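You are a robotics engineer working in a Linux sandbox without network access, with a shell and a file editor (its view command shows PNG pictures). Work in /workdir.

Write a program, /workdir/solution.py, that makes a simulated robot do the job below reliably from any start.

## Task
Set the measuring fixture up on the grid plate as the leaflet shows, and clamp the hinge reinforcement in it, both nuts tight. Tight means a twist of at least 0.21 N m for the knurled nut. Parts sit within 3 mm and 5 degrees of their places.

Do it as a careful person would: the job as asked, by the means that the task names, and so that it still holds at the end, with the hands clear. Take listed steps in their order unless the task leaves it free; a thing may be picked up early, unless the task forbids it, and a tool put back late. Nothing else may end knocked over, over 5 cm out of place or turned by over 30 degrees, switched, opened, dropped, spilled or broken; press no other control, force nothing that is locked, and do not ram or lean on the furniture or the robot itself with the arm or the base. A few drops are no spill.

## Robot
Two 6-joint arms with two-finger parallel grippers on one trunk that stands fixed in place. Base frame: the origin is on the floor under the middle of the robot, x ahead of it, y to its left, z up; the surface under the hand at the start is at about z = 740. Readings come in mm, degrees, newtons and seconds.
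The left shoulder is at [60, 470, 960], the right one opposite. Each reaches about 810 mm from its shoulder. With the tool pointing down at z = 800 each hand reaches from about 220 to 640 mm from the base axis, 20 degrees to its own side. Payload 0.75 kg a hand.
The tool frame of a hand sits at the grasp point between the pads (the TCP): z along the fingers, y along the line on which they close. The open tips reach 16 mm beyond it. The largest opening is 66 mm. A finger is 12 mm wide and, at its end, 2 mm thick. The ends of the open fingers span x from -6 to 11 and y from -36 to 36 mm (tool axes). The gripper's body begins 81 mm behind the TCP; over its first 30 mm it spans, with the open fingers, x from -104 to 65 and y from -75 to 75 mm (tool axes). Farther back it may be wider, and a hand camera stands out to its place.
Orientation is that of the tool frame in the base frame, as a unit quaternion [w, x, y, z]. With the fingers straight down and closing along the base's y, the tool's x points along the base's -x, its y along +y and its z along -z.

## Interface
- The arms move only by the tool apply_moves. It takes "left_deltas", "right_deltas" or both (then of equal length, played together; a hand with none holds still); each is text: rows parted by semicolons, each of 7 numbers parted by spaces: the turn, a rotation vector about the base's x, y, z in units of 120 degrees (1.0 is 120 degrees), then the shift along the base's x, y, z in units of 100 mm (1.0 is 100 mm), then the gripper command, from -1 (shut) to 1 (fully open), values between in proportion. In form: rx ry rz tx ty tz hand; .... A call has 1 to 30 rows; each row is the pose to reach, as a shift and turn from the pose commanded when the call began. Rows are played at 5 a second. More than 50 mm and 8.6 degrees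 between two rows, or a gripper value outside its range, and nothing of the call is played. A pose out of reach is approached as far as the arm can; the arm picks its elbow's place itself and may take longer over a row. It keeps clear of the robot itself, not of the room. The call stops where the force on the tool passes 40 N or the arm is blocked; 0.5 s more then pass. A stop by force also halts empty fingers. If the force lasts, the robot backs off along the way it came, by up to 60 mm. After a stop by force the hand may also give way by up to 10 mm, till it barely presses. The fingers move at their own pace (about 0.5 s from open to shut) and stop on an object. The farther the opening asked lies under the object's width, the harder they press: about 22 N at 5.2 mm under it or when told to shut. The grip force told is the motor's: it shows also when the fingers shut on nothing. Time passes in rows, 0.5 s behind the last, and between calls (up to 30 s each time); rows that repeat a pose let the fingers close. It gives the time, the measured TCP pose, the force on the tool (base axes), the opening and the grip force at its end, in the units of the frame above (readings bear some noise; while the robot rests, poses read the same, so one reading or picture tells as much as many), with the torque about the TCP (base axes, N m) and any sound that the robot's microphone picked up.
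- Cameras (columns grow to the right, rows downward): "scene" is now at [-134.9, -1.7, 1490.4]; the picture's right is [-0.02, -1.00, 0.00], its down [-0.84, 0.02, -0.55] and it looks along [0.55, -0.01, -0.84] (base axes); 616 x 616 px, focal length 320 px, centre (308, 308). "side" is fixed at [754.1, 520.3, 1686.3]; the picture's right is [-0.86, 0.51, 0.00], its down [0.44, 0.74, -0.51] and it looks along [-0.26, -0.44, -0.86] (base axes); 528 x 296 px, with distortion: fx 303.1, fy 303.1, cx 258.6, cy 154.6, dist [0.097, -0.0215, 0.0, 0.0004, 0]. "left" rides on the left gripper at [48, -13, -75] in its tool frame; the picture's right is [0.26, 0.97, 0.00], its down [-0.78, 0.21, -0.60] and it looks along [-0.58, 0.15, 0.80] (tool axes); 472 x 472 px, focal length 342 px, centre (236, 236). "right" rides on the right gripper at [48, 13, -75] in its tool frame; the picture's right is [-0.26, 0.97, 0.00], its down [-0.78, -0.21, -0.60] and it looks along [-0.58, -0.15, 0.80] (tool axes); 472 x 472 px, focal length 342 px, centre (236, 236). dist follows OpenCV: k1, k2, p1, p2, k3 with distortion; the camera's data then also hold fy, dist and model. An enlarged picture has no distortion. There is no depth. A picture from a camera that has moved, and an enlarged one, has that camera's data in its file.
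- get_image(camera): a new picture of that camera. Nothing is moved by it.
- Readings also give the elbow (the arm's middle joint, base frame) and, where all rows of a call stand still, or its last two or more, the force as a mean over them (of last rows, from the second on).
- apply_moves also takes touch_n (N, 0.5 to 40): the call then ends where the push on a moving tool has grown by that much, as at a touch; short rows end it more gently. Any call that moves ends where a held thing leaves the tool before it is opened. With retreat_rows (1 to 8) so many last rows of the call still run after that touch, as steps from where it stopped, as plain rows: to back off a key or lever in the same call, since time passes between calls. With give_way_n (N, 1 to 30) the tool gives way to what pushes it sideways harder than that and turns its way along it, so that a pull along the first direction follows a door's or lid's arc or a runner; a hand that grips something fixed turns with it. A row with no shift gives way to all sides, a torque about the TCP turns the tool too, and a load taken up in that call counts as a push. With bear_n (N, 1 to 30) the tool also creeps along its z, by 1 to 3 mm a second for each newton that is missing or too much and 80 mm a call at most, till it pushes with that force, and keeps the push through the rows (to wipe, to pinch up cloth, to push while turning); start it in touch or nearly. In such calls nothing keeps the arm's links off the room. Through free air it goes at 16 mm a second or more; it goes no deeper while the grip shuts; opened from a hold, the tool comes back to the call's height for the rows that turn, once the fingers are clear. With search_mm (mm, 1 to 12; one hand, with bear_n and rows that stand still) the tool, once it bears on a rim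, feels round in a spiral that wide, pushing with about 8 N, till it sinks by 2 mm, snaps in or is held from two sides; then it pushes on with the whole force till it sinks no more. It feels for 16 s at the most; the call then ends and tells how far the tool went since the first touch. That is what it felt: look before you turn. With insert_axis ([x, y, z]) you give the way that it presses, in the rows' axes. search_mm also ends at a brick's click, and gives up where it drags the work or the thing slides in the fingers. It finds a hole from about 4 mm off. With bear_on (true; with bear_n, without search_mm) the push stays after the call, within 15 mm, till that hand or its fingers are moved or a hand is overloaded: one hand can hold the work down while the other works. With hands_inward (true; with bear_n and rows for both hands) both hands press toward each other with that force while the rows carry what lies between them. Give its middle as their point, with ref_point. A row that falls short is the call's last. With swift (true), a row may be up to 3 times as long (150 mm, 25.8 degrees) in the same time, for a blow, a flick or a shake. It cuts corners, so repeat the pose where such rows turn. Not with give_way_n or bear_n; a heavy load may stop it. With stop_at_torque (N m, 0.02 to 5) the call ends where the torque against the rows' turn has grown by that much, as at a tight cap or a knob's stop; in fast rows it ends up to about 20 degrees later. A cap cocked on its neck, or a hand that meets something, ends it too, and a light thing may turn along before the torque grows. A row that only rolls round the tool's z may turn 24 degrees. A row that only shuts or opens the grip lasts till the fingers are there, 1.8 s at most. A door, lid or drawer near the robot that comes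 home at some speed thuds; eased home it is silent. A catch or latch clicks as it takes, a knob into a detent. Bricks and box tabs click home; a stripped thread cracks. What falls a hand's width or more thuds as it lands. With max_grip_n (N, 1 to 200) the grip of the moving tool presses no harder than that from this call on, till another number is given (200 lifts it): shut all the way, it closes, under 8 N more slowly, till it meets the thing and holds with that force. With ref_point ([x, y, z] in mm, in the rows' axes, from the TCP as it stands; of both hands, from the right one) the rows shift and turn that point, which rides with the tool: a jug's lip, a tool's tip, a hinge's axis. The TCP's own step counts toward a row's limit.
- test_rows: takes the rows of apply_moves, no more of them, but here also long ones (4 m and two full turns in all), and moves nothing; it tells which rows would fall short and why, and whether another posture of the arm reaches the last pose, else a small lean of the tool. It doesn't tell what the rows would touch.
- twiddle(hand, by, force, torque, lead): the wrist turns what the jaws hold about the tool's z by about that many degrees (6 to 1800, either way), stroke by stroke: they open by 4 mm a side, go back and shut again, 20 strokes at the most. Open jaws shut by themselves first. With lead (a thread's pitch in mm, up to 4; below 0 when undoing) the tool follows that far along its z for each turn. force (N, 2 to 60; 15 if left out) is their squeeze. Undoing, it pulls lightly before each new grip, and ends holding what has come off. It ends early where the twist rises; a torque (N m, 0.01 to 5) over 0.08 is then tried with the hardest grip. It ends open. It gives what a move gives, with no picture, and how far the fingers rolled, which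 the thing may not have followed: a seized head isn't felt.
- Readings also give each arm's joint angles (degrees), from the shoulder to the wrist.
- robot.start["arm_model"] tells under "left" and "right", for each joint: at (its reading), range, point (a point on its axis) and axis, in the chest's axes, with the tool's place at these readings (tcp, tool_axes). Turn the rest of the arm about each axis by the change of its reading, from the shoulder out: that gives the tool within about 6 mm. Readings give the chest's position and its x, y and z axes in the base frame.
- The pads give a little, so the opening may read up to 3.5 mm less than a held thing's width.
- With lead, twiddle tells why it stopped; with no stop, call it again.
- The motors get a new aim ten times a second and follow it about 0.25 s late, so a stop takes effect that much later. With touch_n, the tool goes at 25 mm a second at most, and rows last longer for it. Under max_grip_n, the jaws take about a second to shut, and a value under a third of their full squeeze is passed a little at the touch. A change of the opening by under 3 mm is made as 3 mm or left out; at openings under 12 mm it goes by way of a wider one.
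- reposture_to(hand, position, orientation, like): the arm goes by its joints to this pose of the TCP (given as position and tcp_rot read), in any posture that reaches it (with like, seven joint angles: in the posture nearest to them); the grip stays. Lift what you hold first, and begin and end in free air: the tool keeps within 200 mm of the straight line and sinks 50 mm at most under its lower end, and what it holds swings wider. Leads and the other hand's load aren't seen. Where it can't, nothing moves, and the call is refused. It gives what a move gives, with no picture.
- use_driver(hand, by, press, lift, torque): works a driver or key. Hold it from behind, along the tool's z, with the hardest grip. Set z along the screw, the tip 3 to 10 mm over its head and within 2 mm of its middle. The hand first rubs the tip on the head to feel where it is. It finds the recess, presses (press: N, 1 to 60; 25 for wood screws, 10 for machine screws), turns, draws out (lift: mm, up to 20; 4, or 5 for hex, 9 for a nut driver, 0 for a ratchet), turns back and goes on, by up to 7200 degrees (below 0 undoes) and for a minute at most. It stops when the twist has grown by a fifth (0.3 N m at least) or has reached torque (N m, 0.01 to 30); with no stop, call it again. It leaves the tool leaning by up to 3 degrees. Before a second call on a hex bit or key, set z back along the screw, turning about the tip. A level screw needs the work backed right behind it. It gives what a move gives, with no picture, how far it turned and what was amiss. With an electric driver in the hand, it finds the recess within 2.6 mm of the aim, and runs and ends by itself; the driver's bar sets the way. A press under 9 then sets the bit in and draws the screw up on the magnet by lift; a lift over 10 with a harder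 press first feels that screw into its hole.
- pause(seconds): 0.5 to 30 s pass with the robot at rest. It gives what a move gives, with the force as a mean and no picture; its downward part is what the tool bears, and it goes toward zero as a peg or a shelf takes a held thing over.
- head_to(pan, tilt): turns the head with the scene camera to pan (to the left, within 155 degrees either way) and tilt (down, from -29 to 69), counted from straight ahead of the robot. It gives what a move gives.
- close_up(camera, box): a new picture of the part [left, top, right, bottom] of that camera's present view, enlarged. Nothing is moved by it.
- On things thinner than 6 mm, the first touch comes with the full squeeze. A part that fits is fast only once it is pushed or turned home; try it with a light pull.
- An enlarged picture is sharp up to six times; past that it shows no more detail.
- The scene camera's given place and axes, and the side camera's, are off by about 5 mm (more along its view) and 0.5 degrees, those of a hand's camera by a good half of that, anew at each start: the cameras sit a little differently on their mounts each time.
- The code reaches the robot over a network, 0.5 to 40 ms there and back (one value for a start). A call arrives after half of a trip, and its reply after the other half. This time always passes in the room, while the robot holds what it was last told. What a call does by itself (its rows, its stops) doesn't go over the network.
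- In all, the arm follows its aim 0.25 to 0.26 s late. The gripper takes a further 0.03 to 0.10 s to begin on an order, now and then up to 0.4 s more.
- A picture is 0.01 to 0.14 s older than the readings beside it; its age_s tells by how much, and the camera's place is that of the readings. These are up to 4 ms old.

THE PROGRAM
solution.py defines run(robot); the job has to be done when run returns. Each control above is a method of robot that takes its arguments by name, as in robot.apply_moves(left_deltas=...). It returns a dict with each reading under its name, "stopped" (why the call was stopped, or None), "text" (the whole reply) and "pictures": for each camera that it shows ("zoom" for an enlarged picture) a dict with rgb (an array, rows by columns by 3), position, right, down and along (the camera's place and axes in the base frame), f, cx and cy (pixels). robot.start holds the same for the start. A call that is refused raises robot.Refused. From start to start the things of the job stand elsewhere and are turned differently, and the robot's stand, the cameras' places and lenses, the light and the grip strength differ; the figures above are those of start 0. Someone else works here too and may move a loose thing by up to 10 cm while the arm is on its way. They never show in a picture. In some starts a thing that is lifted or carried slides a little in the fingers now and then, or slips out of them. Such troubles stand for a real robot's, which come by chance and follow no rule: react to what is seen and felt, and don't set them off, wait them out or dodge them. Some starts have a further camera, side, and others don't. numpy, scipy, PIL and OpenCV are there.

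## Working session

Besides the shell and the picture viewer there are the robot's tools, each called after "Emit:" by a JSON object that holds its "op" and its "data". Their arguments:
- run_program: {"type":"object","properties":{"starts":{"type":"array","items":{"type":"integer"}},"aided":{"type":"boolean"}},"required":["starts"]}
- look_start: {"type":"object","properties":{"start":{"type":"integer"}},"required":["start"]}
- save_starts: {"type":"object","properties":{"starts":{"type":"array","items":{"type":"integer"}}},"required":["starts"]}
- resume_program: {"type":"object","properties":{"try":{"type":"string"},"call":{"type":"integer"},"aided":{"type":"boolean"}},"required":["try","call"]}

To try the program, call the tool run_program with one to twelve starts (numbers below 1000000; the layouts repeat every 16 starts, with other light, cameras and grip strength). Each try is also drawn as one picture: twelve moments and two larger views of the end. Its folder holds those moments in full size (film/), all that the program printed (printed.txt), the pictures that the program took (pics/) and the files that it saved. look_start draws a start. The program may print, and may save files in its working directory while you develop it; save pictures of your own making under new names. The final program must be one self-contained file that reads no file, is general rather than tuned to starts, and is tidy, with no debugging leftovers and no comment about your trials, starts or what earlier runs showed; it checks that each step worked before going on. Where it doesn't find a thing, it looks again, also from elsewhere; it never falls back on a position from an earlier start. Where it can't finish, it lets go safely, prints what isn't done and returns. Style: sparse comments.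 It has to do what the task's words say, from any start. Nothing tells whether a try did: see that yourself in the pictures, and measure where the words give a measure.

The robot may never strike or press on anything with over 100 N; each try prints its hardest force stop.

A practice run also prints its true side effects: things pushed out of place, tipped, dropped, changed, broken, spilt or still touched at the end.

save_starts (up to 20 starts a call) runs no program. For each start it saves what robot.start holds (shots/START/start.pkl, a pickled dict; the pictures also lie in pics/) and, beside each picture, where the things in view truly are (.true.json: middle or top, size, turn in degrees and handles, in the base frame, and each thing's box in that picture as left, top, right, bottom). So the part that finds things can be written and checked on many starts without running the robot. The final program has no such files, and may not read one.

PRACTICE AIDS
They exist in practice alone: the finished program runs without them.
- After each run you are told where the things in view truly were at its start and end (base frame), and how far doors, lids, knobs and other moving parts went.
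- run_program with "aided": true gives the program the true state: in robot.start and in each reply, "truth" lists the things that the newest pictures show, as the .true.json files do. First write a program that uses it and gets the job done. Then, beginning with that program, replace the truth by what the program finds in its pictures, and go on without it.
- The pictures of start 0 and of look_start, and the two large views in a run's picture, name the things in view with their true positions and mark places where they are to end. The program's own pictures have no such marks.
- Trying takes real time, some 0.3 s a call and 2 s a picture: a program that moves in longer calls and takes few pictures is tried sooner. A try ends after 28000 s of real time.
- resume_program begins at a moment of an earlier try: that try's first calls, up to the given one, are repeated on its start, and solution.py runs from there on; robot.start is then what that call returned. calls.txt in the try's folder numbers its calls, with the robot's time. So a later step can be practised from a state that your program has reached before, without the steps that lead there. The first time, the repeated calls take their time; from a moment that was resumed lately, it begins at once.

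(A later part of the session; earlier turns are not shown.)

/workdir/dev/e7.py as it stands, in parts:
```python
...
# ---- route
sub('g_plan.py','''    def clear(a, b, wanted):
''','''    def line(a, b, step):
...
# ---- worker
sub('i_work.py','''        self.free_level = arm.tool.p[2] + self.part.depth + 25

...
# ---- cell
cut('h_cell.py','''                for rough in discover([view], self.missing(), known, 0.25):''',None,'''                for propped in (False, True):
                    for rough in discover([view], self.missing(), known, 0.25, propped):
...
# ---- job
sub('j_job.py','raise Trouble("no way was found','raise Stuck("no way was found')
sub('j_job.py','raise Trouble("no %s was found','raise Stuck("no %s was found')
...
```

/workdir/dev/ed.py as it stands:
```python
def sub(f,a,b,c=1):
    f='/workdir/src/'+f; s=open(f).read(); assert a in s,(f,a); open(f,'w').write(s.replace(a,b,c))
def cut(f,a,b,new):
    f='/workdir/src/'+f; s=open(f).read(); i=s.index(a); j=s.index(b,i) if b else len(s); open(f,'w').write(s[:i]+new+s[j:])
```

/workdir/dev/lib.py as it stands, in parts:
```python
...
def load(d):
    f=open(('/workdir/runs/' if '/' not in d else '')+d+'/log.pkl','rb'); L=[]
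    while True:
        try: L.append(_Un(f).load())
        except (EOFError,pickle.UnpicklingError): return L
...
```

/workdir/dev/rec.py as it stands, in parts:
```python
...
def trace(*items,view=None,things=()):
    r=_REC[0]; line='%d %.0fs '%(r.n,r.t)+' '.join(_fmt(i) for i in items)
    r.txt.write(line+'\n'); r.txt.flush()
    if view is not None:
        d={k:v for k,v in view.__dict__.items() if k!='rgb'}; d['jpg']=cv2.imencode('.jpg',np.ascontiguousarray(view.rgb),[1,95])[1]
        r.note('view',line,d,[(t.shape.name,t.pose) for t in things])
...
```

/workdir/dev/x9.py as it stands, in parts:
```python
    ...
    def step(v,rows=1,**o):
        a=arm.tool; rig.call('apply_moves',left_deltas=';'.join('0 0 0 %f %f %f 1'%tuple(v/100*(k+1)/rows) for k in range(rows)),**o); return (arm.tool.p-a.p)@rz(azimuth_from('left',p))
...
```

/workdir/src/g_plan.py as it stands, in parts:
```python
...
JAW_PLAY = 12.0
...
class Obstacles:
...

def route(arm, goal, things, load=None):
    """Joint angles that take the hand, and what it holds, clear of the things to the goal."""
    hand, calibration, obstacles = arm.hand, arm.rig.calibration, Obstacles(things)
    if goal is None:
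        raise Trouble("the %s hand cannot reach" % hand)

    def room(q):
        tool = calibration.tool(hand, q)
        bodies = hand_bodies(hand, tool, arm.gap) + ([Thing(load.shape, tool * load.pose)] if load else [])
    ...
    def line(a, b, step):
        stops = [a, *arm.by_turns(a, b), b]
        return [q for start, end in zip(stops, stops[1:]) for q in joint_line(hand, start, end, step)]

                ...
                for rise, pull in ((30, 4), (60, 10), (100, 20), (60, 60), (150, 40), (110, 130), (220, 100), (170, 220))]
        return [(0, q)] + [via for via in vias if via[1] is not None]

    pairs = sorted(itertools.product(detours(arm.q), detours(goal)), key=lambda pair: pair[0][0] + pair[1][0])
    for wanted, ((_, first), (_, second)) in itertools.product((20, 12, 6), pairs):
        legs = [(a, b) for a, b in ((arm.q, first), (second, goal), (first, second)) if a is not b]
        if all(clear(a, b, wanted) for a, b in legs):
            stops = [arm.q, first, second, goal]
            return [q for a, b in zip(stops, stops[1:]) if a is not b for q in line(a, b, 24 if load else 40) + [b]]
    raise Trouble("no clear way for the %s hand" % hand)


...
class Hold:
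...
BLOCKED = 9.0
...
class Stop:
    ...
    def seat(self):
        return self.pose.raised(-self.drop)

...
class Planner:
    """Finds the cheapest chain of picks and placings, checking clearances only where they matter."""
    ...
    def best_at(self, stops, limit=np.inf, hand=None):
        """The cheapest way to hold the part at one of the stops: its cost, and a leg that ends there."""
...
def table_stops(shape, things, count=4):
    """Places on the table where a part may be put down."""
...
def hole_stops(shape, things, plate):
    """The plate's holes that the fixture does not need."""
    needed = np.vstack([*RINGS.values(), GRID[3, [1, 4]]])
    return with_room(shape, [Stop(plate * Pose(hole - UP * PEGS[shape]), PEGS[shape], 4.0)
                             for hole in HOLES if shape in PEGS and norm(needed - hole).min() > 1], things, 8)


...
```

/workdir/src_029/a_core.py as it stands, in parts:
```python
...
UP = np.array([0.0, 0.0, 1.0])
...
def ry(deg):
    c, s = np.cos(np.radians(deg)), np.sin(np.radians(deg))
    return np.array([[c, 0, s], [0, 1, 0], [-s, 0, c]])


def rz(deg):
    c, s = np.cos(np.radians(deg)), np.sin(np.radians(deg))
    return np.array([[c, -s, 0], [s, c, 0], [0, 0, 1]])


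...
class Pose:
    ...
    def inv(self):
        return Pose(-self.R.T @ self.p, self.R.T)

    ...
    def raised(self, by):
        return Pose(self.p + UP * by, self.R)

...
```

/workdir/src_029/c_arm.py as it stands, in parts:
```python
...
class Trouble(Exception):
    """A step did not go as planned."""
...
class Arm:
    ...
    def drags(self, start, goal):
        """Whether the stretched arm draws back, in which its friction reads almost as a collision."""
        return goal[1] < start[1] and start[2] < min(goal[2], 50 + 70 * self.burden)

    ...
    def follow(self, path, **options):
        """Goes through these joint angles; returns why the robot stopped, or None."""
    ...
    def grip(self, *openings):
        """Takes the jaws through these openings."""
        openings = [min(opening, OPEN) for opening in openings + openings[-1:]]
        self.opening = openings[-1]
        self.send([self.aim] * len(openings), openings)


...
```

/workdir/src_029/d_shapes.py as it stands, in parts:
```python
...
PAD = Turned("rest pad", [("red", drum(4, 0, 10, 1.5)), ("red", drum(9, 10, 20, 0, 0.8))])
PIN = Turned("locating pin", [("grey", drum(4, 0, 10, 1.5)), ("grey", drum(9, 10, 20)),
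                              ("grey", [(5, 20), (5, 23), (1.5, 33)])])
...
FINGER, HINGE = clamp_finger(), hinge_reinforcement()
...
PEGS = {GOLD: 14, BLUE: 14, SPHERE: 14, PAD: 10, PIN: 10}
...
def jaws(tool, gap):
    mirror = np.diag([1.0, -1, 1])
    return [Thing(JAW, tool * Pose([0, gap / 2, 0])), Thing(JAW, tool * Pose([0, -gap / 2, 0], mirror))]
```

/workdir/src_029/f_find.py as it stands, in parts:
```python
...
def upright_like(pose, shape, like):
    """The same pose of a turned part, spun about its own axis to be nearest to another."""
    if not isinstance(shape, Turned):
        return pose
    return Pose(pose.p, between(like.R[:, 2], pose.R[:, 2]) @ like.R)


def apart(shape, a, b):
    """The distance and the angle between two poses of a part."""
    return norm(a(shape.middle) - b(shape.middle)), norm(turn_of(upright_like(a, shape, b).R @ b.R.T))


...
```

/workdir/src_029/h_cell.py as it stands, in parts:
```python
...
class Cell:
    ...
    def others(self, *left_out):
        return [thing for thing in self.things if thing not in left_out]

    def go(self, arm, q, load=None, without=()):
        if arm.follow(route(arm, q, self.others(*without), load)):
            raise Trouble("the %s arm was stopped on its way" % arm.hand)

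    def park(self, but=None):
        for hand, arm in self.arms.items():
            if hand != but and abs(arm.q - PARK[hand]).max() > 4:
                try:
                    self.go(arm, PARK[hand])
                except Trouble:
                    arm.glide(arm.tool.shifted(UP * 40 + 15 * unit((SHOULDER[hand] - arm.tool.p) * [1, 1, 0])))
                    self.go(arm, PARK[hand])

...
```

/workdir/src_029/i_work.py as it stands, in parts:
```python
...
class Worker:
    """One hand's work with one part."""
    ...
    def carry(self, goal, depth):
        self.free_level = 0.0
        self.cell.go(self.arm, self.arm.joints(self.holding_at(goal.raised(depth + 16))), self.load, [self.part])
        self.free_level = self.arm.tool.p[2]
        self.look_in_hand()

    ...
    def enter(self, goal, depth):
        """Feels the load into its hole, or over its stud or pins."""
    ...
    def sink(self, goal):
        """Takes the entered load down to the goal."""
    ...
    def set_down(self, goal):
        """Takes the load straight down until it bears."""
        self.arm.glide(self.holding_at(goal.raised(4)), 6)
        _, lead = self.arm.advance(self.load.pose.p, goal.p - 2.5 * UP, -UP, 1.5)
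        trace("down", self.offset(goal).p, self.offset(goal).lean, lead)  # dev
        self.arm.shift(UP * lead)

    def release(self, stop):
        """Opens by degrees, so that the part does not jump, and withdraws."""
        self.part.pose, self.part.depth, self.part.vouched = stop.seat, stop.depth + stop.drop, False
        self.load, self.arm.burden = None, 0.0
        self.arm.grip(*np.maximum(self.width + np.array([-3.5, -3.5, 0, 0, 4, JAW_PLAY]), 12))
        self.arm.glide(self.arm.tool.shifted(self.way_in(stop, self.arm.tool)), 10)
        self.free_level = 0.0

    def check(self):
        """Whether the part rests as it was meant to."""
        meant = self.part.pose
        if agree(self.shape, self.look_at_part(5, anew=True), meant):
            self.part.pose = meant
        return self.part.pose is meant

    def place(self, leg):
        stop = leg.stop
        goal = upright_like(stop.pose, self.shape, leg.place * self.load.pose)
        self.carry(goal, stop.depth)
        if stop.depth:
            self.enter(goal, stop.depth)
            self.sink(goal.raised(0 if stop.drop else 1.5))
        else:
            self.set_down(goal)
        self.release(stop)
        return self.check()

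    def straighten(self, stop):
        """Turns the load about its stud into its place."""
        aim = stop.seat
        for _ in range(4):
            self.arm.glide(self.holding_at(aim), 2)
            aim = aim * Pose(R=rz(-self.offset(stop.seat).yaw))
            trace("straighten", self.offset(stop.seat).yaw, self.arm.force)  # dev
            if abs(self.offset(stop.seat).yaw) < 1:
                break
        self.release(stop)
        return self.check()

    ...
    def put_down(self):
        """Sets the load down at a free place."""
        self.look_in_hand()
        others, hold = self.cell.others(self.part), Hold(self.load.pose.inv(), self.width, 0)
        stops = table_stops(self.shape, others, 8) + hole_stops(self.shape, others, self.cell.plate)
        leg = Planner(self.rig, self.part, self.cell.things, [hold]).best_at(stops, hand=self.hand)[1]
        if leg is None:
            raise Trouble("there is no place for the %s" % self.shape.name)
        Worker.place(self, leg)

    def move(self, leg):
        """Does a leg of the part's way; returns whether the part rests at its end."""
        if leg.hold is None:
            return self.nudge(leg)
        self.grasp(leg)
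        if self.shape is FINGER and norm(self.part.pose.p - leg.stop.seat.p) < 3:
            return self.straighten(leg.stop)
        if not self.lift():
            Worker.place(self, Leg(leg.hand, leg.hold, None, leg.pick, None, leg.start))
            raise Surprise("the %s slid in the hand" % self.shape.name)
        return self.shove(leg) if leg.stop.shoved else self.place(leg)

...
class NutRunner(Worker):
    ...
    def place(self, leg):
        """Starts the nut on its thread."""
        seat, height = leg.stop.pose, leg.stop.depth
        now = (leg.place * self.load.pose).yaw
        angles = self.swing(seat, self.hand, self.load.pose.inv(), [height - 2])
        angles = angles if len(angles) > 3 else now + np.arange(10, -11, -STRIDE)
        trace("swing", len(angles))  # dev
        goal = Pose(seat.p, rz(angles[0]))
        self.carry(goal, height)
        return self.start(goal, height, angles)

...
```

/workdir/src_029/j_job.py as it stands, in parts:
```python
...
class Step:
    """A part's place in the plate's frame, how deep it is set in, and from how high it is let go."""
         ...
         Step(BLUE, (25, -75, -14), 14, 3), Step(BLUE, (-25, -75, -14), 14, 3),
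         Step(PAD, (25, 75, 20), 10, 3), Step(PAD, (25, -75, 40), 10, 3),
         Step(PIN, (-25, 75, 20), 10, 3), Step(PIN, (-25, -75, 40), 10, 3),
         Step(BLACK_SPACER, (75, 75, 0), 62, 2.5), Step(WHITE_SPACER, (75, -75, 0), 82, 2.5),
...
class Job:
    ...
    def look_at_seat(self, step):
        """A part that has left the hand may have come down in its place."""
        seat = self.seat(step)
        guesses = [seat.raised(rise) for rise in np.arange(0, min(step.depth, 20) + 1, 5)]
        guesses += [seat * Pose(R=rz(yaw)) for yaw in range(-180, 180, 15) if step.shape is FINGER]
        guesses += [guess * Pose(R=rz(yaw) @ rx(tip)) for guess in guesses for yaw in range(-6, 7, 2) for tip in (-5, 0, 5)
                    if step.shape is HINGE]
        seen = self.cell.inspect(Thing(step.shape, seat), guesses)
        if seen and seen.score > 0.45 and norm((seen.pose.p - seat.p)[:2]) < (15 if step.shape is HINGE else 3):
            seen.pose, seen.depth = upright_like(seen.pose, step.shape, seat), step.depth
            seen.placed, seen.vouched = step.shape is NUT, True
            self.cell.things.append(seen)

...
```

View /workdir/tmp/a.png

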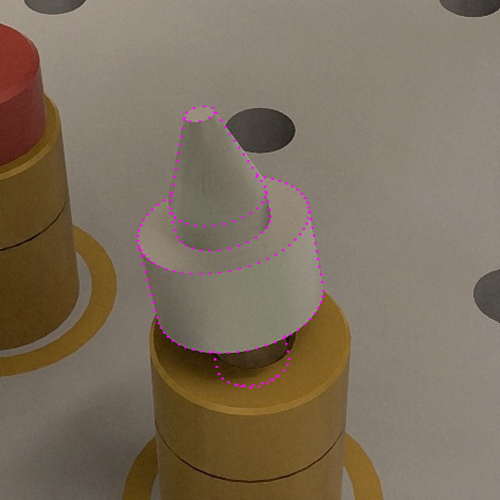

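```bash
cd /workdir/dev && cat > e1.py <<'E'
from ed import *
sub('j_job.py','''Step(PAD, (25, 75, 20), 10, 3), Step(PAD, (25, -75, 40), 10, 3),
         Step(PIN, (-25, 75, 20), 10, 3), Step(PIN, (-25, -75, 40), 10, 3),''','''Step(PAD, (25, 75, 20), 10, 5.5), Step(PAD, (25, -75, 40), 10, 5.5),
         Step(PIN, (-25, 75, 20), 10, 5.5), Step(PIN, (-25, -75, 40), 10, 5.5),''')
sub('j_job.py','''        guesses += [seat * Pose(R=rz(yaw)) for yaw in range(-180, 180, 15) if step.shape is FINGER]
''','''        guesses += [seat.raised(step.depth) * Pose(R=rz(yaw) @ ry(12)) * Pose(-4 * UP) for yaw in range(0, 360, 45)
                    if step.shape in PEGS]
        guesses += [seat * Pose(R=rz(yaw)) for yaw in range(-180, 180, 15) if step.shape is FINGER]
''')
sub('j_job.py',"(15 if step.shape is HINGE else 3)","(15 if step.shape is HINGE else 4)")
sub('i_work.py','''        """Opens by degrees, so that the part does not jump, and withdraws."""
''','''        """Lets go and withdraws."""
''')
sub('i_work.py',"self.arm.grip(*np.maximum(self.width + np.array([-3.5, -3.5, 0, 0, 4, JAW_PLAY]), 12))","self.arm.grip(self.width + JAW_PLAY)")
cut('i_work.py','''    def place(self, leg):
        stop = leg.stop
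''','''    def straighten''','''    def adapted(self, leg):
        """The leg, with a new posture of the hand if the load has moved in the jaws."""
        shift, angle = apart(self.shape, self.load.pose, leg.place.inv() * leg.stop.pose)
        if shift > 6 or angle > 9:
            trace("adapted", shift, angle)  # dev
            leg = self.best_leg([leg.stop], leg.stop.toll + BLOCKED)
        return leg

    def best_leg(self, stops, limit=np.inf):
        """The best way to bring the load, as it is held, to one of the stops."""
        planner = Planner(self.rig, self.part, self.cell.things, [Hold(self.load.pose.inv(), self.width, 0)])
        leg = planner.best_at(stops, limit, self.hand)[1]
        if leg is None:
            raise Trouble("the %s cannot be set down as it is held" % self.shape.name)
        return leg

    def bring(self, leg):
        """Carries the load to over the leg's end; returns its pose at that end."""
        for _ in range(3):
            leg = self.adapted(leg)
            goal = upright_like(leg.stop.pose, self.shape, leg.place * self.load.pose)
            self.carry(goal, leg.stop.depth)
            if self.adapted(leg) is leg:
                return goal
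        raise Trouble("the %s keeps turning in the hand" % self.shape.name)

    def place(self, leg):
        stop, goal = leg.stop, self.bring(leg)
        if not stop.depth:
            self.set_down(goal)
        else:
            self.enter(goal, stop.depth)
            if self.shape not in (PAD, PIN):
                self.sink(goal.raised(0 if stop.drop else 1.5))
        self.release(stop)
        return self.check()

''')
cut('i_work.py','''        others, hold = self.cell.others(self.part), Hold(''','''    def move(self''','''        others = self.cell.others(self.part)
        Worker.place(self, self.best_leg(table_stops(self.shape, others, 8) + hole_stops(self.shape, others, self.cell.plate)))

''')
sub('i_work.py','''        seat, height = leg.stop.pose, leg.stop.depth
        now = (leg.place * self.load.pose).yaw
''','''        seat, height = leg.stop.pose, leg.stop.depth
        now = (self.adapted(leg).place * self.load.pose).yaw
''')
sub('g_plan.py','def route(arm, goal, things, load=None):','def route(arm, goal, things, load, pace):')
sub('g_plan.py','line(a, b, 24 if load else 40) + [b]]','line(a, b, pace) + [b]]')
cut('h_cell.py','''        if arm.follow(route(arm, q,''','''    def park''','''        for pace in (24 if load else 40, 5, 2):
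            start = arm.q
            if not arm.follow(route(arm, q, self.others(*without), load, pace)):
                return
            if not arm.drags(start, q):
                break
        raise Trouble("the %s arm was stopped on its way" % arm.hand)

''')
E
python3 e1.py; grep -n "route(" ../src/*.py *.py | cut -c1-140; cd ..; python3 dev/build.py rec.py; python3 dev/lint.py | head -20
```

```text
../src/g_plan.py:35:def route(arm, goal, things, load, pace):
../src/h_cell.py:53:            if not arm.follow(route(arm, q, self.others(*without), load, pace)):
e1.py:64:sub('g_plan.py','def route(arm, goal, things, load=None):','def route(arm, goal, things, load, pace):')
e1.py:66:cut('h_cell.py','''        if arm.follow(route(arm, q,''','''    def park''','''        for pace in (24 if load else 40, 5, 2):
e1.py:68:            if not arm.follow(route(arm, q, self.others(*without), load, pace)):
2745 lines
unused local at in pose_information
unused local pair in hinge_reinforcement
unused local top in hinge_reinforcement
unused local smooth in chip
unused local shows in colour_match
unused local tone in colour_match
unused local tips in leanings
unused local possible in explain
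unused local back in detours
unused local skin in holds_of
unused local palms in approach
unused local barred in best_at
unused local tools in search
unused local pivot in starts_of
unused local ways in table_stops
unused local needed in hole_stops
unused local room in first_move
unused restore
unused reducer_override
unused persistent_load
```

Emit:
{"op": "run_program", "data": {"starts": [32,33,34,35,36,37,38,39,40,41,42,43]}}

```text
start 32: the program ran to its end; ended at 2091 s after 1227 calls; force stops 1, the hardest at 40 N; side effects: none; picture: runs/041_start32/film.png
truly, at the start (base frame, mm): short gold column middle [726.0, 355.0, 762.0], turned 174.0 degrees; locating pin middle [376.0, 129.0, 757.0], turned -74.0 degrees; short gold column middle [688.0, 270.0, 762.0], turned 30.0 degrees; rest pad middle [588.0, 386.0, 750.0], turned 179.0 degrees; tall blue column middle [542.0, 159.0, 772.0], turned -159.0 degrees; locating pin middle [432.0, 390.0, 757.0], turned -25.0 degrees; tall blue column middle [518.0, 214.0, 772.0], turned -121.0 degrees; rest pad middle [413.0, 14.0, 750.0], turned 127.0 degrees; reference sphere middle [281.0, 221.0, 776.0], turned -102.0 degrees; reference sphere middle [278.0, 139.0, 776.0], turned -32.0 degrees; hinge reinforcement middle [580.0, -472.0, 755.0], turned 84.0 degrees; short black spacer middle [392.0, -200.0, 761.0], turned -140.0 degrees; clamp finger middle [463.0, -251.0, 745.0], turned 115.0 degrees; long white spacer middle [283.0, -97.0, 771.0], turned -120.0 degrees; clamp finger middle [721.0, -328.0, 745.0], turned -61.0 degrees; knurled nut middle [484.0, -372.0, 748.0], turned 100.0 degrees
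truly, at the end (base frame, mm): short gold column middle [555.0, 45.0, 768.0], turned 147.0 degrees; short gold column middle [505.0, 45.0, 768.0], turned -34.0 degrees; tall blue column middle [555.0, -105.0, 778.0], turned 171.0 degrees; tall blue column middle [505.0, -105.0, 778.0], turned -60.0 degrees; rest pad middle [555.0, -105.0, 810.0], turned 136.0 degrees; reference sphere middle [455.0, 95.0, 782.0], turned -93.0 degrees; reference sphere middle [455.0, -155.0, 782.0], turned -112.0 degrees; hinge reinforcement middle [529.0, -30.0, 815.0], turned -90.0 degrees; short black spacer middle [605.0, 45.0, 781.0], turned -11.0 degrees; clamp finger middle [582.0, 45.0, 807.0], turned -90.0 degrees; long white spacer middle [605.0, -105.0, 791.0], turned 174.0 degrees; clamp finger middle [583.0, -105.0, 827.0], turned -91.0 degrees; knurled nut middle [605.0, -105.0, 840.0], turned -131.0 degrees; knurled nut middle [605.0, 45.0, 820.0], turned 51.0 degrees; pin holder middle [460.0, 270.0, 751.0], turned -90.0 degrees
The fixture is set up and the hinge reinforcement is clamped.

start 33: the program ran to its end; ended at 1650 s after 988 calls; force stops 3, the hardest at 40 N; side effects: none; picture: runs/041_start33/film.png
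truly, at the start (base frame, mm): short gold column middle [261.0, 504.0, 762.0], turned 70.0 degrees; locating pin middle [514.0, 607.0, 757.0], turned -169.0 degrees; short gold column middle [508.0, 438.0, 762.0], turned -88.0 degrees; rest pad middle [395.0, 191.0, 750.0], turned 44.0 degrees; tall blue column middle [738.0, 508.0, 772.0], turned 48.0 degrees; locating pin middle [401.0, 444.0, 757.0], turned 1.0 degrees; tall blue column middle [690.0, 478.0, 772.0], turned -82.0 degrees; rest pad middle [358.0, 186.0, 750.0], turned -144.0 degrees; reference sphere middle [710.0, 316.0, 776.0], turned -170.0 degrees; reference sphere middle [697.0, 263.0, 776.0], turned -135.0 degrees; hinge reinforcement middle [626.0, -122.0, 755.0], turned -14.0 degrees; short black spacer middle [381.0, 87.0, 761.0], turned 73.0 degrees; clamp finger middle [394.0, -171.0, 745.0], turned -23.0 degrees; long white spacer middle [641.0, 49.0, 771.0], turned 156.0 degrees; clamp finger middle [364.0, -87.0, 745.0], turned -140.0 degrees; knurled nut middle [476.0, -244.0, 748.0], turned 94.0 degrees
truly, at the end (base frame, mm): short gold column middle [555.0, 245.0, 768.0], turned 39.0 degrees; locating pin middle [505.0, 245.0, 796.0], turned 43.0 degrees; short gold column middle [505.0, 245.0, 768.0], turned -119.0 degrees; rest pad middle [555.0, 245.0, 790.0], turned 63.0 degrees; tall blue column middle [505.0, 95.0, 778.0], turned 38.0 degrees; locating pin middle [505.0, 95.0, 816.0], turned 19.0 degrees; tall blue column middle [555.0, 95.0, 778.0], turned -123.0 degrees; rest pad middle [555.0, 95.0, 810.0], turned 166.0 degrees; reference sphere middle [455.0, 295.0, 782.0], turned 100.0 degrees; reference sphere middle [455.0, 45.0, 782.0], turned -136.0 degrees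; hinge reinforcement middle [530.0, 169.0, 815.0], turned -90.0 degrees; short black spacer middle [605.0, 246.0, 781.0], turned 103.0 degrees; clamp finger middle [581.0, 95.0, 827.0], turned -90.0 degrees; long white spacer middle [605.0, 96.0, 791.0], turned -154.0 degrees; clamp finger middle [583.0, 245.0, 807.0], turned -90.0 degrees; knurled nut middle [605.0, 95.0, 840.0], turned -174.0 degrees
The fixture is set up and the hinge reinforcement is clamped.

start 34: the program ran to its end; ended at 2082 s after 1260 calls; force stops 5, the hardest at 40 N; side effects: none; picture: runs/041_start34/film.png
truly, at the start (base frame, mm): short gold column middle [749.0, 346.0, 762.0], turned -12.0 degrees; locating pin middle [453.0, 515.0, 749.0], turned -172.0 degrees; short gold column middle [360.0, 295.0, 762.0], turned -90.0 degrees; rest pad middle [353.0, 412.0, 750.0], turned -76.0 degrees; tall blue column middle [324.0, 154.0, 772.0], turned -90.0 degrees; locating pin middle [568.0, 233.0, 757.0], turned -25.0 degrees; tall blue column middle [308.0, 222.0, 772.0], turned 164.0 degrees; rest pad middle [349.0, 371.0, 750.0], turned -153.0 degrees; reference sphere middle [547.0, 301.0, 751.0], turned -176.0 degrees; reference sphere middle [748.0, 288.0, 776.0], turned 117.0 degrees; hinge reinforcement middle [617.0, -256.0, 755.0], turned -147.0 degrees; short black spacer middle [551.0, -125.0, 761.0], turned 51.0 degrees; clamp finger middle [403.0, -167.0, 745.0], turned -165.0 degrees; long white spacer middle [499.0, -387.0, 771.0], turned 66.0 degrees; clamp finger middle [435.0, -343.0, 745.0], turned -17.0 degrees; knurled nut middle [350.0, -22.0, 748.0], turned -154.0 degrees
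truly, at the end (base frame, mm): short gold column middle [555.0, 145.0, 768.0], turned -3.0 degrees; locating pin middle [506.0, 145.0, 796.0], turned 120.0 degrees; short gold column middle [505.0, 145.0, 768.0], turned -100.0 degrees; tall blue column middle [555.0, -5.0, 778.0], turned -128.0 degrees; tall blue column middle [505.0, -5.0, 778.0], turned -46.0 degrees; reference sphere middle [455.0, 195.0, 782.0], turned 15.0 degrees; reference sphere middle [455.0, -55.0, 782.0], turned 97.0 degrees; hinge reinforcement middle [530.0, 70.0, 815.0], turned -90.0 degrees; short black spacer middle [604.0, 145.0, 781.0], turned 130.0 degrees; clamp finger middle [581.0, 146.0, 807.0], turned -91.0 degrees; long white spacer middle [606.0, -5.0, 791.0], turned -167.0 degrees; clamp finger middle [582.0, -6.0, 827.0], turned -90.0 degrees; knurled nut middle [605.0, 145.0, 820.0], turned -121.0 degrees; knurled nut middle [605.0, -5.0, 840.0], turned -79.0 degrees; pin holder middle [460.0, 370.0, 751.0], turned -90.0 degrees; column holder middle [565.0, 423.0, 751.0], turned -92.0 degrees
The fixture is set up and the hinge reinforcement is clamped.

start 35: the program ran to its end; ended at 2032 s after 1223 calls; force stops 1, the hardest at 40 N; side effects: none; picture: runs/041_start35/film.png
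truly, at the start (base frame, mm): short gold column middle [388.0, 56.0, 762.0], turned -31.0 degrees; locating pin middle [679.0, 129.0, 757.0], turned 67.0 degrees; short gold column middle [519.0, 376.0, 762.0], turned 169.0 degrees; rest pad middle [398.0, 344.0, 750.0], turned 173.0 degrees; tall blue column middle [409.0, 150.0, 772.0], turned -136.0 degrees; locating pin middle [697.0, 175.0, 757.0], turned -11.0 degrees; tall blue column middle [652.0, 367.0, 772.0], turned -6.0 degrees; rest pad middle [668.0, 283.0, 750.0], turned 98.0 degrees; reference sphere middle [677.0, -38.0, 776.0], turned 75.0 degrees; reference sphere middle [271.0, 12.0, 776.0], turned 103.0 degrees; hinge reinforcement middle [677.0, -469.0, 755.0], turned 89.0 degrees; short black spacer middle [430.0, -269.0, 761.0], turned 119.0 degrees; clamp finger middle [464.0, -472.0, 745.0], turned -100.0 degrees; long white spacer middle [322.0, -170.0, 771.0], turned 18.0 degrees; clamp finger middle [483.0, -333.0, 745.0], turned -131.0 degrees; knurled nut middle [321.0, -85.0, 748.0], turned 165.0 degrees
truly, at the end (base frame, mm): short gold column middle [505.0, -5.0, 768.0], turned -44.0 degrees; locating pin middle [505.0, -155.0, 816.0], turned 58.0 degrees; short gold column middle [555.0, -5.0, 768.0], turned -124.0 degrees; tall blue column middle [555.0, -155.0, 778.0], turned 135.0 degrees; locating pin middle [505.0, -5.0, 796.0], turned -24.0 degrees; tall blue column middle [505.0, -155.0, 778.0], turned -54.0 degrees; rest pad middle [555.0, -155.0, 810.0], turned 31.0 degrees; reference sphere middle [455.0, -205.0, 782.0], turned 165.0 degrees; reference sphere middle [455.0, 45.0, 782.0], turned 172.0 degrees; hinge reinforcement middle [530.0, -80.0, 815.0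], turned -90.0 degrees; short black spacer middle [605.0, -5.0, 781.0], turned 19.0 degrees; clamp finger middle [581.0, -155.0, 827.0], turned -90.0 degrees; long white spacer middle [606.0, -155.0, 791.0], turned 48.0 degrees; clamp finger middle [581.0, -5.0, 807.0], turned -91.0 degrees; knurled nut middle [605.0, -5.0, 820.0], turned 34.0 degrees; knurled nut middle [605.0, -155.0, 840.0], turned 38.0 degrees
The fixture is set up and the hinge reinforcement is clamped.

start 36: the program ran to its end; ended at 1057 s after 736 calls; force stops 0; side effects: none; picture: runs/041_start36/film.png
truly, at the start (base frame, mm): short gold column middle [350.0, 186.0, 762.0], turned -73.0 degrees; locating pin middle [422.0, 358.0, 757.0], turned 78.0 degrees; short gold column middle [285.0, 149.0, 762.0], turned 173.0 degrees; rest pad middle [689.0, 399.0, 750.0], turned -43.0 degrees; tall blue column middle [470.0, 571.0, 772.0], turned -116.0 degrees; locating pin middle [648.0, 164.0, 757.0], turned 163.0 degrees; tall blue column middle [513.0, 324.0, 751.0], turned -77.0 degrees; rest pad middle [512.0, 519.0, 750.0], turned 119.0 degrees; reference sphere middle [275.0, 457.0, 776.0], turned 150.0 degrees; reference sphere middle [363.0, 448.0, 776.0], turned 17.0 degrees; hinge reinforcement middle [716.0, -296.0, 755.0], turned -123.0 degrees; short black spacer middle [547.0, -199.0, 761.0], turned -115.0 degrees; clamp finger middle [357.0, -278.0, 745.0], turned -114.0 degrees; long white spacer middle [699.0, 107.0, 771.0], turned -33.0 degrees; clamp finger middle [563.0, -380.0, 745.0], turned -161.0 degrees; knurled nut middle [328.0, -411.0, 748.0], turned 154.0 degrees
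truly, at the end (base frame, mm): short gold column middle [555.0, 145.0, 768.0], turned -92.0 degrees; locating pin middle [505.0, 145.0, 796.0], turned 39.0 degrees; short gold column middle [505.0, 145.0, 768.0], turned -166.0 degrees; rest pad middle [555.0, -5.0, 810.0], turned -92.0 degrees; tall blue column middle [505.0, -5.0, 778.0], turned -117.0 degrees; locating pin middle [639.0, 169.0, 749.0], turned -175.0 degrees; tall blue column middle [555.0, -4.0, 778.0], turned 35.0 degrees; rest pad middle [555.0, 145.0, 790.0], turned 89.0 degrees; reference sphere middle [275.0, 457.0, 776.0], turned 150.0 degrees; reference sphere middle [332.0, -106.0, 776.0], turned 57.0 degrees; hinge reinforcement middle [716.0, -296.0, 755.0], turned -123.0 degrees; short black spacer middle [547.0, -199.0, 761.0], turned -115.0 degrees; clamp finger middle [357.0, -278.0, 745.0], turned -114.0 degrees; long white spacer middle [699.0, 107.0, 771.0], turned -33.0 degrees; clamp finger middle [563.0, -380.0, 745.0], turned -161.0 degrees; knurled nut middle [328.0, -411.0, 748.0], turned 154.0 degrees
Not done: the right locating pin is not in its place.
Not done: the left black spacer is not in its place.
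Not done: the right white spacer is not in its place.
Not done: the hinge reinforcement is not in its place.
Not done: the left clamp finger is not in its place.
Not done: the right clamp finger is not in its place.
Not done: the left knurled nut is not in its place.
Not done: the right knurled nut is not in its place.
Not done: the left reference sphere is not in its place.
Not done: the right reference sphere is not in its place.
The last trouble: the locating pin is not where it was.

start 37: the program ran to its end; ended at 1181 s after 767 calls; force stops 0; side effects: none; picture: runs/041_start37/film.png
truly, at the start (base frame, mm): short gold column middle [418.0, 409.0, 762.0], turned 129.0 degrees; locating pin middle [503.0, 372.0, 757.0], turned -22.0 degrees; short gold column middle [523.0, 318.0, 762.0], turned -23.0 degrees; rest pad middle [504.0, 182.0, 750.0], turned -174.0 degrees; tall blue column middle [703.0, 171.0, 772.0], turned 22.0 degrees; locating pin middle [656.0, 122.0, 757.0], turned 26.0 degrees; tall blue column middle [400.0, 251.0, 772.0], turned -44.0 degrees; rest pad middle [719.0, 328.0, 750.0], turned 20.0 degrees; reference sphere middle [375.0, 82.0, 776.0], turned 55.0 degrees; reference sphere middle [632.0, 377.0, 776.0], turned -19.0 degrees; hinge reinforcement middle [630.0, -307.0, 755.0], turned -85.0 degrees; short black spacer middle [487.0, -381.0, 761.0], turned 51.0 degrees; clamp finger middle [287.0, -128.0, 745.0], turned 154.0 degrees; long white spacer middle [294.0, -313.0, 771.0], turned 116.0 degrees; clamp finger middle [502.0, -298.0, 745.0], turned 159.0 degrees; knurled nut middle [680.0, -501.0, 748.0], turned 52.0 degrees
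truly, at the end (base frame, mm): short gold column middle [555.0, 45.0, 768.0], turned -108.0 degrees; locating pin middle [562.0, 427.0, 751.0], turned -37.0 degrees; short gold column middle [505.0, 45.0, 768.0], turned -64.0 degrees; tall blue column middle [555.0, -105.0, 778.0], turned -10.0 degrees; tall blue column middle [505.0, -105.0, 778.0], turned 176.0 degrees; reference sphere middle [375.0, 82.0, 776.0], turned 55.0 degrees; reference sphere middle [632.0, 377.0, 776.0], turned -19.0 degrees; hinge reinforcement middle [630.0, -307.0, 755.0], turned -85.0 degrees; short black spacer middle [487.0, -381.0, 761.0], turned 51.0 degrees; clamp finger middle [287.0, -128.0, 745.0], turned 154.0 degrees; long white spacer middle [294.0, -313.0, 771.0], turned 116.0 degrees; clamp finger middle [502.0, -298.0, 745.0], turned 159.0 degrees; knurled nut middle [680.0, -501.0, 748.0], turned 52.0 degrees; knurled nut middle [434.0, -234.0, 748.0], turned 77.0 degrees; pin holder middle [460.0, 270.0, 751.0], turned -90.0 degrees
Not done: the right locating pin is not in its place.
Not done: the left black spacer is not in its place.
Not done: the right white spacer is not in its place.
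Not done: the hinge reinforcement is not in its place.
Not done: the left clamp finger is not in its place.
Not done: the right clamp finger is not in its place.
Not done: the left knurled nut is not in its place.
Not done: the right knurled nut is not in its place.
Not done: the left reference sphere is not in its place.
Not done: the right reference sphere is not in its place.
The last trouble: no locating pin was found.

start 38: the program ran to its end; ended at 1282 s after 841 calls; force stops 0; side effects: none; picture: runs/041_start38/film.png
truly, at the start (base frame, mm): short gold column middle [512.0, 262.0, 762.0], turned -139.0 degrees; locating pin middle [502.0, 426.0, 757.0], turned 91.0 degrees; short gold column middle [332.0, 437.0, 762.0], turned -156.0 degrees; rest pad middle [358.0, 352.0, 750.0], turned 117.0 degrees; tall blue column middle [393.0, 452.0, 772.0], turned 66.0 degrees; locating pin middle [372.0, 303.0, 757.0], turned 155.0 degrees; tall blue column middle [706.0, 260.0, 772.0], turned -133.0 degrees; rest pad middle [678.0, 211.0, 750.0], turned -112.0 degrees; reference sphere middle [454.0, 553.0, 776.0], turned 34.0 degrees; reference sphere middle [463.0, 230.0, 776.0], turned -114.0 degrees; hinge reinforcement middle [660.0, -259.0, 755.0], turned 93.0 degrees; short black spacer middle [305.0, -225.0, 761.0], turned -102.0 degrees; clamp finger middle [524.0, -381.0, 745.0], turned 104.0 degrees; long white spacer middle [683.0, -108.0, 771.0], turned -105.0 degrees; clamp finger middle [337.0, -17.0, 745.0], turned 23.0 degrees; knurled nut middle [350.0, 85.0, 748.0], turned -45.0 degrees
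truly, at the end (base frame, mm): short gold column middle [505.0, 145.0, 768.0], turned -143.0 degrees; locating pin middle [537.0, 136.0, 770.0], turned 87.0 degrees; short gold column middle [555.0, 145.0, 768.0], turned -108.0 degrees; rest pad middle [555.0, 145.0, 790.0], turned 46.0 degrees; tall blue column middle [505.0, -5.0, 778.0], turned 180.0 degrees; locating pin middle [505.0, 145.0, 796.0], turned 149.0 degrees; tall blue column middle [555.0, -5.0, 778.0], turned -147.0 degrees; rest pad middle [555.0, -5.0, 810.0], turned 17.0 degrees; reference sphere middle [454.0, 553.0, 776.0], turned 34.0 degrees; reference sphere middle [463.0, 230.0, 776.0], turned -114.0 degrees; hinge reinforcement middle [660.0, -259.0, 755.0], turned 93.0 degrees; short black spacer middle [305.0, -225.0, 761.0], turned -102.0 degrees; clamp finger middle [524.0, -381.0, 745.0], turned 104.0 degrees; long white spacer middle [683.0, -108.0, 771.0], turned -105.0 degrees; clamp finger middle [337.0, -17.0, 745.0], turned 23.0 degrees; knurled nut middle [350.0, 85.0, 748.0], turned -45.0 degrees
Not done: the right locating pin is not in its place.
Not done: the left black spacer is not in its place.
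Not done: the right white spacer is not in its place.
Not done: the hinge reinforcement is not in its place.
Not done: the left clamp finger is not in its place.
Not done: the right clamp finger is not in its place.
Not done: the left knurled nut is not in its place.
Not done: the right knurled nut is not in its place.
Not done: the left reference sphere is not in its place.
Not done: the right reference sphere is not in its place.
The last trouble: no locating pin was found.

start 39: the program ran to its end; ended at 1863 s after 1004 calls; force stops 0; side effects: none; picture: runs/041_start39/film.png
truly, at the start (base frame, mm): short gold column middle [583.0, 333.0, 762.0], turned 53.0 degrees; locating pin middle [404.0, 155.0, 757.0], turned 178.0 degrees; short gold column middle [369.0, -180.0, 762.0], turned 138.0 degrees; rest pad middle [701.0, 249.0, 750.0], turned -106.0 degrees; tall blue column middle [556.0, 70.0, 772.0], turned -27.0 degrees; locating pin middle [408.0, -77.0, 757.0], turned -143.0 degrees; tall blue column middle [326.0, -40.0, 772.0], turned 150.0 degrees; rest pad middle [400.0, 323.0, 750.0], turned 42.0 degrees; reference sphere middle [682.0, -97.0, 776.0], turned 131.0 degrees; reference sphere middle [306.0, 209.0, 776.0], turned 143.0 degrees; hinge reinforcement middle [621.0, -490.0, 755.0], turned 106.0 degrees; short black spacer middle [485.0, -617.0, 761.0], turned 39.0 degrees; clamp finger middle [351.0, -269.0, 745.0], turned -17.0 degrees; long white spacer middle [401.0, -335.0, 771.0], turned -33.0 degrees; clamp finger middle [421.0, -498.0, 745.0], turned 51.0 degrees; knurled nut middle [607.0, -318.0, 748.0], turned -148.0 degrees
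truly, at the end (base frame, mm): short gold column middle [555.0, -55.0, 768.0], turned 94.0 degrees; locating pin middle [504.0, -55.0, 796.0], turned 57.0 degrees; short gold column middle [505.0, -55.0, 768.0], turned 101.0 degrees; tall blue column middle [505.0, -204.0, 778.0], turned -126.0 degrees; locating pin middle [505.0, -204.0, 816.0], turned -154.0 degrees; tall blue column middle [555.0, -205.0, 778.0], turned 124.0 degrees; reference sphere middle [455.0, -255.0, 782.0], turned -118.0 degrees; reference sphere middle [455.0, -5.0, 782.0], turned -177.0 degrees; hinge reinforcement middle [530.0, -130.0, 815.0], turned -90.0 degrees; short black spacer middle [604.0, -55.0, 781.0], turned -1.0 degrees; clamp finger middle [581.0, -55.0, 807.0], turned -90.0 degrees; long white spacer middle [605.0, -205.0, 791.0], turned 18.0 degrees; clamp finger middle [581.0, -204.0, 827.0], turned -90.0 degrees; knurled nut middle [605.0, -55.0, 820.0], turned 173.0 degrees; knurled nut middle [605.0, -205.0, 840.0], turned 111.0 degrees
The fixture is set up and the hinge reinforcement is clamped.

start 40: the program ran to its end; ended at 2336 s after 1133 calls; force stops 5, the hardest at 40 N; side effects: none; picture: runs/041_start40/film.png
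truly, at the start (base frame, mm): short gold column middle [354.0, 161.0, 762.0], turned 157.0 degrees; locating pin middle [417.0, 187.0, 757.0], turned -32.0 degrees; short gold column middle [398.0, 275.0, 762.0], turned -169.0 degrees; rest pad middle [439.0, 231.0, 750.0], turned -128.0 degrees; tall blue column middle [434.0, 505.0, 772.0], turned -84.0 degrees; locating pin middle [369.0, 74.0, 757.0], turned 124.0 degrees; tall blue column middle [715.0, 310.0, 772.0], turned 103.0 degrees; rest pad middle [397.0, -16.0, 750.0], turned 93.0 degrees; reference sphere middle [719.0, 361.0, 776.0], turned 116.0 degrees; reference sphere middle [536.0, 439.0, 776.0], turned 98.0 degrees; hinge reinforcement middle [598.0, -294.0, 755.0], turned -72.0 degrees; short black spacer middle [552.0, -103.0, 761.0], turned 166.0 degrees; clamp finger middle [330.0, -25.0, 745.0], turned 121.0 degrees; long white spacer middle [231.0, -236.0, 771.0], turned 13.0 degrees; clamp finger middle [318.0, -137.0, 745.0], turned 173.0 degrees; knurled nut middle [401.0, -341.0, 748.0], turned -152.0 degrees
truly, at the end (base frame, mm): short gold column middle [504.0, 144.0, 769.0], turned -169.0 degrees; locating pin middle [502.0, 141.0, 798.0], turned -46.0 degrees; short gold column middle [555.0, 145.0, 768.0], turned 146.0 degrees; tall blue column middle [505.0, -5.0, 778.0], turned -4.0 degrees; locating pin middle [328.0, 7.0, 749.0], turned 103.0 degrees; tall blue column middle [555.0, -5.0, 778.0], turned 73.0 degrees; rest pad middle [555.0, 145.0, 790.0], turned 116.0 degrees; reference sphere middle [719.0, 361.0, 776.0], turned 116.0 degrees; reference sphere middle [536.0, 439.0, 776.0], turned 98.0 degrees; hinge reinforcement middle [477.0, 65.0, 791.0],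 turned -127.0 degrees; short black spacer middle [604.0, 145.0, 781.0], turned -171.0 degrees; clamp finger middle [582.0, 141.0, 812.0], turned -78.0 degrees; long white spacer middle [604.0, -5.0, 791.0], turned -159.0 degrees; clamp finger middle [582.0, -4.0, 827.0], turned -91.0 degrees; knurled nut middle [401.0, -341.0, 748.0], turned -152.0 degrees; knurled nut middle [605.0, 145.0, 827.0], turned -161.0 degrees
Not done: the hinge reinforcement is not in its place.
Not done: the left clamp finger is not in its place.
Not done: the left knurled nut is not tight.
Not done: the right knurled nut is not in its place.
Not done: the left reference sphere is not in its place.
Not done: the right reference sphere is not in its place.
The last trouble: no hinge reinforcement was found.

start 41: the program ran to its end; ended at 1903 s after 1110 calls; force stops 0; side effects: none; picture: runs/041_start41/film.png
truly, at the start (base frame, mm): short gold column middle [266.0, 361.0, 762.0], turned 75.0 degrees; locating pin middle [479.0, 145.0, 757.0], turned 49.0 degrees; short gold column middle [410.0, 153.0, 762.0], turned -116.0 degrees; rest pad middle [696.0, 294.0, 750.0], turned 157.0 degrees; tall blue column middle [785.0, 306.0, 772.0], turned -24.0 degrees; locating pin middle [670.0, 70.0, 757.0], turned -28.0 degrees; tall blue column middle [366.0, 247.0, 772.0], turned -104.0 degrees; rest pad middle [566.0, 421.0, 750.0], turned 88.0 degrees; reference sphere middle [517.0, 251.0, 776.0], turned -122.0 degrees; reference sphere middle [619.0, 396.0, 751.0], turned -178.0 degrees; hinge reinforcement middle [705.0, -381.0, 755.0], turned 58.0 degrees; short black spacer middle [337.0, -155.0, 761.0], turned -11.0 degrees; clamp finger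 middle [338.0, -475.0, 745.0], turned 100.0 degrees; long white spacer middle [555.0, -323.0, 771.0], turned 5.0 degrees; clamp finger middle [372.0, -424.0, 745.0], turned -93.0 degrees; knurled nut middle [270.0, -170.0, 748.0], turned 117.0 degrees
truly, at the end (base frame, mm): short gold column middle [555.0, 45.0, 768.0], turned -138.0 degrees; locating pin middle [505.0, 45.0, 796.0], turned 59.0 degrees; short gold column middle [505.0, 45.0, 768.0], turned -137.0 degrees; rest pad middle [555.0, -105.0, 810.0], turned 106.0 degrees; tall blue column middle [505.0, -105.0, 778.0], turned -41.0 degrees; locating pin middle [505.0, -105.0, 816.0], turned -46.0 degrees; tall blue column middle [555.0, -105.0, 778.0], turned -153.0 degrees; rest pad middle [555.0, 45.0, 790.0], turned 15.0 degrees; reference sphere middle [455.0, -155.0, 782.0], turned -52.0 degrees; reference sphere middle [455.0, 95.0, 782.0], turned -9.0 degrees; hinge reinforcement middle [529.0, -31.0, 815.0], turned -90.0 degrees; short black spacer middle [605.0, 45.0, 781.0], turned 19.0 degrees; clamp finger middle [582.0, 47.0, 807.0], turned -92.0 degrees; long white spacer middle [606.0, -104.0, 791.0], turned 56.0 degrees; clamp finger middle [583.0, -105.0, 827.0], turned -90.0 degrees; knurled nut middle [605.0, 45.0, 820.0], turned 168.0 degrees
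The fixture is set up and the hinge reinforcement is clamped.

start 42: the program ran to its end; ended at 2405 s after 1432 calls; force stops 26, the hardest at 40 N; side effects: none; picture: runs/041_start42/film.png
truly, at the start (base frame, mm): short gold column middle [393.0, 181.0, 762.0], turned -122.0 degrees; locating pin middle [484.0, 533.0, 757.0], turned -169.0 degrees; short gold column middle [681.0, 176.0, 762.0], turned -30.0 degrees; rest pad middle [679.0, 478.0, 750.0], turned 150.0 degrees; tall blue column middle [281.0, 367.0, 772.0], turned -116.0 degrees; locating pin middle [358.0, 277.0, 757.0], turned 100.0 degrees; tall blue column middle [676.0, 212.0, 751.0], turned -78.0 degrees; rest pad middle [497.0, 487.0, 750.0], turned -86.0 degrees; reference sphere middle [547.0, 514.0, 776.0], turned -175.0 degrees; reference sphere middle [732.0, 369.0, 776.0], turned -109.0 degrees; hinge reinforcement middle [733.0, -243.0, 755.0], turned 160.0 degrees; short black spacer middle [341.0, -45.0, 761.0], turned -54.0 degrees; clamp finger middle [488.0, -268.0, 745.0], turned 105.0 degrees; long white spacer middle [554.0, -290.0, 771.0], turned -130.0 degrees; clamp finger middle [376.0, -233.0, 745.0], turned -125.0 degrees; knurled nut middle [478.0, -116.0, 748.0], turned -102.0 degrees
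truly, at the end (base frame, mm): short gold column middle [555.0, 145.0, 768.0], turned -113.0 degrees; locating pin middle [505.0, 146.0, 796.0], turned 140.0 degrees; short gold column middle [505.0, 145.0, 768.0], turned -110.0 degrees; rest pad middle [555.0, -5.0, 810.0], turned 80.0 degrees; tall blue column middle [555.0, -5.0, 778.0], turned 66.0 degrees; locating pin middle [505.0, -5.0, 816.0], turned -142.0 degrees; tall blue column middle [505.0, -5.0, 778.0], turned 99.0 degrees; rest pad middle [556.0, 145.0, 790.0], turned -136.0 degrees; reference sphere middle [455.0, 195.0, 782.0], turned 154.0 degrees; reference sphere middle [455.0, -55.0, 782.0], turned -144.0 degrees; hinge reinforcement middle [529.0, 71.0, 815.0], turned -90.0 degrees; short black spacer middle [605.0, 145.0, 781.0], turned -27.0 degrees; clamp finger middle [583.0, -5.0, 827.0], turned -90.0 degrees; long white spacer middle [605.0, -5.0, 791.0], turned -30.0 degrees; clamp finger middle [582.0, 143.0, 807.0], turned -88.0 degrees; knurled nut middle [605.0, 145.0, 820.0], turned -47.0 degrees
The fixture is set up and the hinge reinforcement is clamped.

start 43: the program ran to its end; ended at 1939 s after 1030 calls; force stops 2, the hardest at 40 N; side effects: none; picture: runs/041_start43/film.png
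truly, at the start (base frame, mm): short gold column middle [671.0, 314.0, 762.0], turned 149.0 degrees; locating pin middle [401.0, 75.0, 757.0], turned 137.0 degrees; short gold column middle [514.0, 274.0, 762.0], turned -118.0 degrees; rest pad middle [499.0, 134.0, 750.0], turned 118.0 degrees; tall blue column middle [346.0, 61.0, 772.0], turned -130.0 degrees; locating pin middle [414.0, 189.0, 757.0], turned -2.0 degrees; tall blue column middle [667.0, -153.0, 751.0], turned 102.0 degrees; rest pad middle [364.0, 194.0, 750.0], turned -167.0 degrees; reference sphere middle [683.0, 76.0, 776.0], turned -142.0 degrees; reference sphere middle [394.0, -44.0, 776.0], turned 68.0 degrees; hinge reinforcement middle [735.0, -505.0, 755.0], turned 72.0 degrees; short black spacer middle [495.0, -603.0, 761.0], turned 13.0 degrees; clamp finger middle [466.0, -498.0, 745.0], turned -128.0 degrees; long white spacer middle [541.0, -394.0, 771.0], turned 62.0 degrees; clamp finger middle [633.0, -439.0, 745.0], turned 2.0 degrees; knurled nut middle [591.0, -355.0, 748.0], turned -104.0 degrees
truly, at the end (base frame, mm): short gold column middle [555.0, -55.0, 768.0], turned 78.0 degrees; locating pin middle [505.0, -205.0, 816.0], turned 87.0 degrees; short gold column middle [505.0, -55.0, 768.0], turned -52.0 degrees; tall blue column middle [555.0, -205.0, 778.0], turned -162.0 degrees; locating pin middle [505.0, -55.0, 796.0], turned -107.0 degrees; tall blue column middle [505.0, -205.0, 778.0], turned -92.0 degrees; rest pad middle [554.0, -55.0, 790.0], turned 64.0 degrees; reference sphere middle [455.0, -5.0, 782.0], turned 157.0 degrees; reference sphere middle [455.0, -255.0, 782.0], turned 48.0 degrees; hinge reinforcement middle [530.0, -130.0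, 815.0], turned -90.0 degrees; short black spacer middle [605.0, -56.0, 781.0], turned -30.0 degrees; clamp finger middle [582.0, -205.0, 827.0], turned -91.0 degrees; long white spacer middle [605.0, -206.0, 791.0], turned 81.0 degrees; clamp finger middle [582.0, -55.0, 807.0], turned -91.0 degrees; knurled nut middle [605.0, -205.0, 840.0], turned -66.0 degrees; knurled nut middle [605.0, -55.0, 820.0], turned 177.0 degrees
The fixture is set up and the hinge reinforcement is clamped.
```

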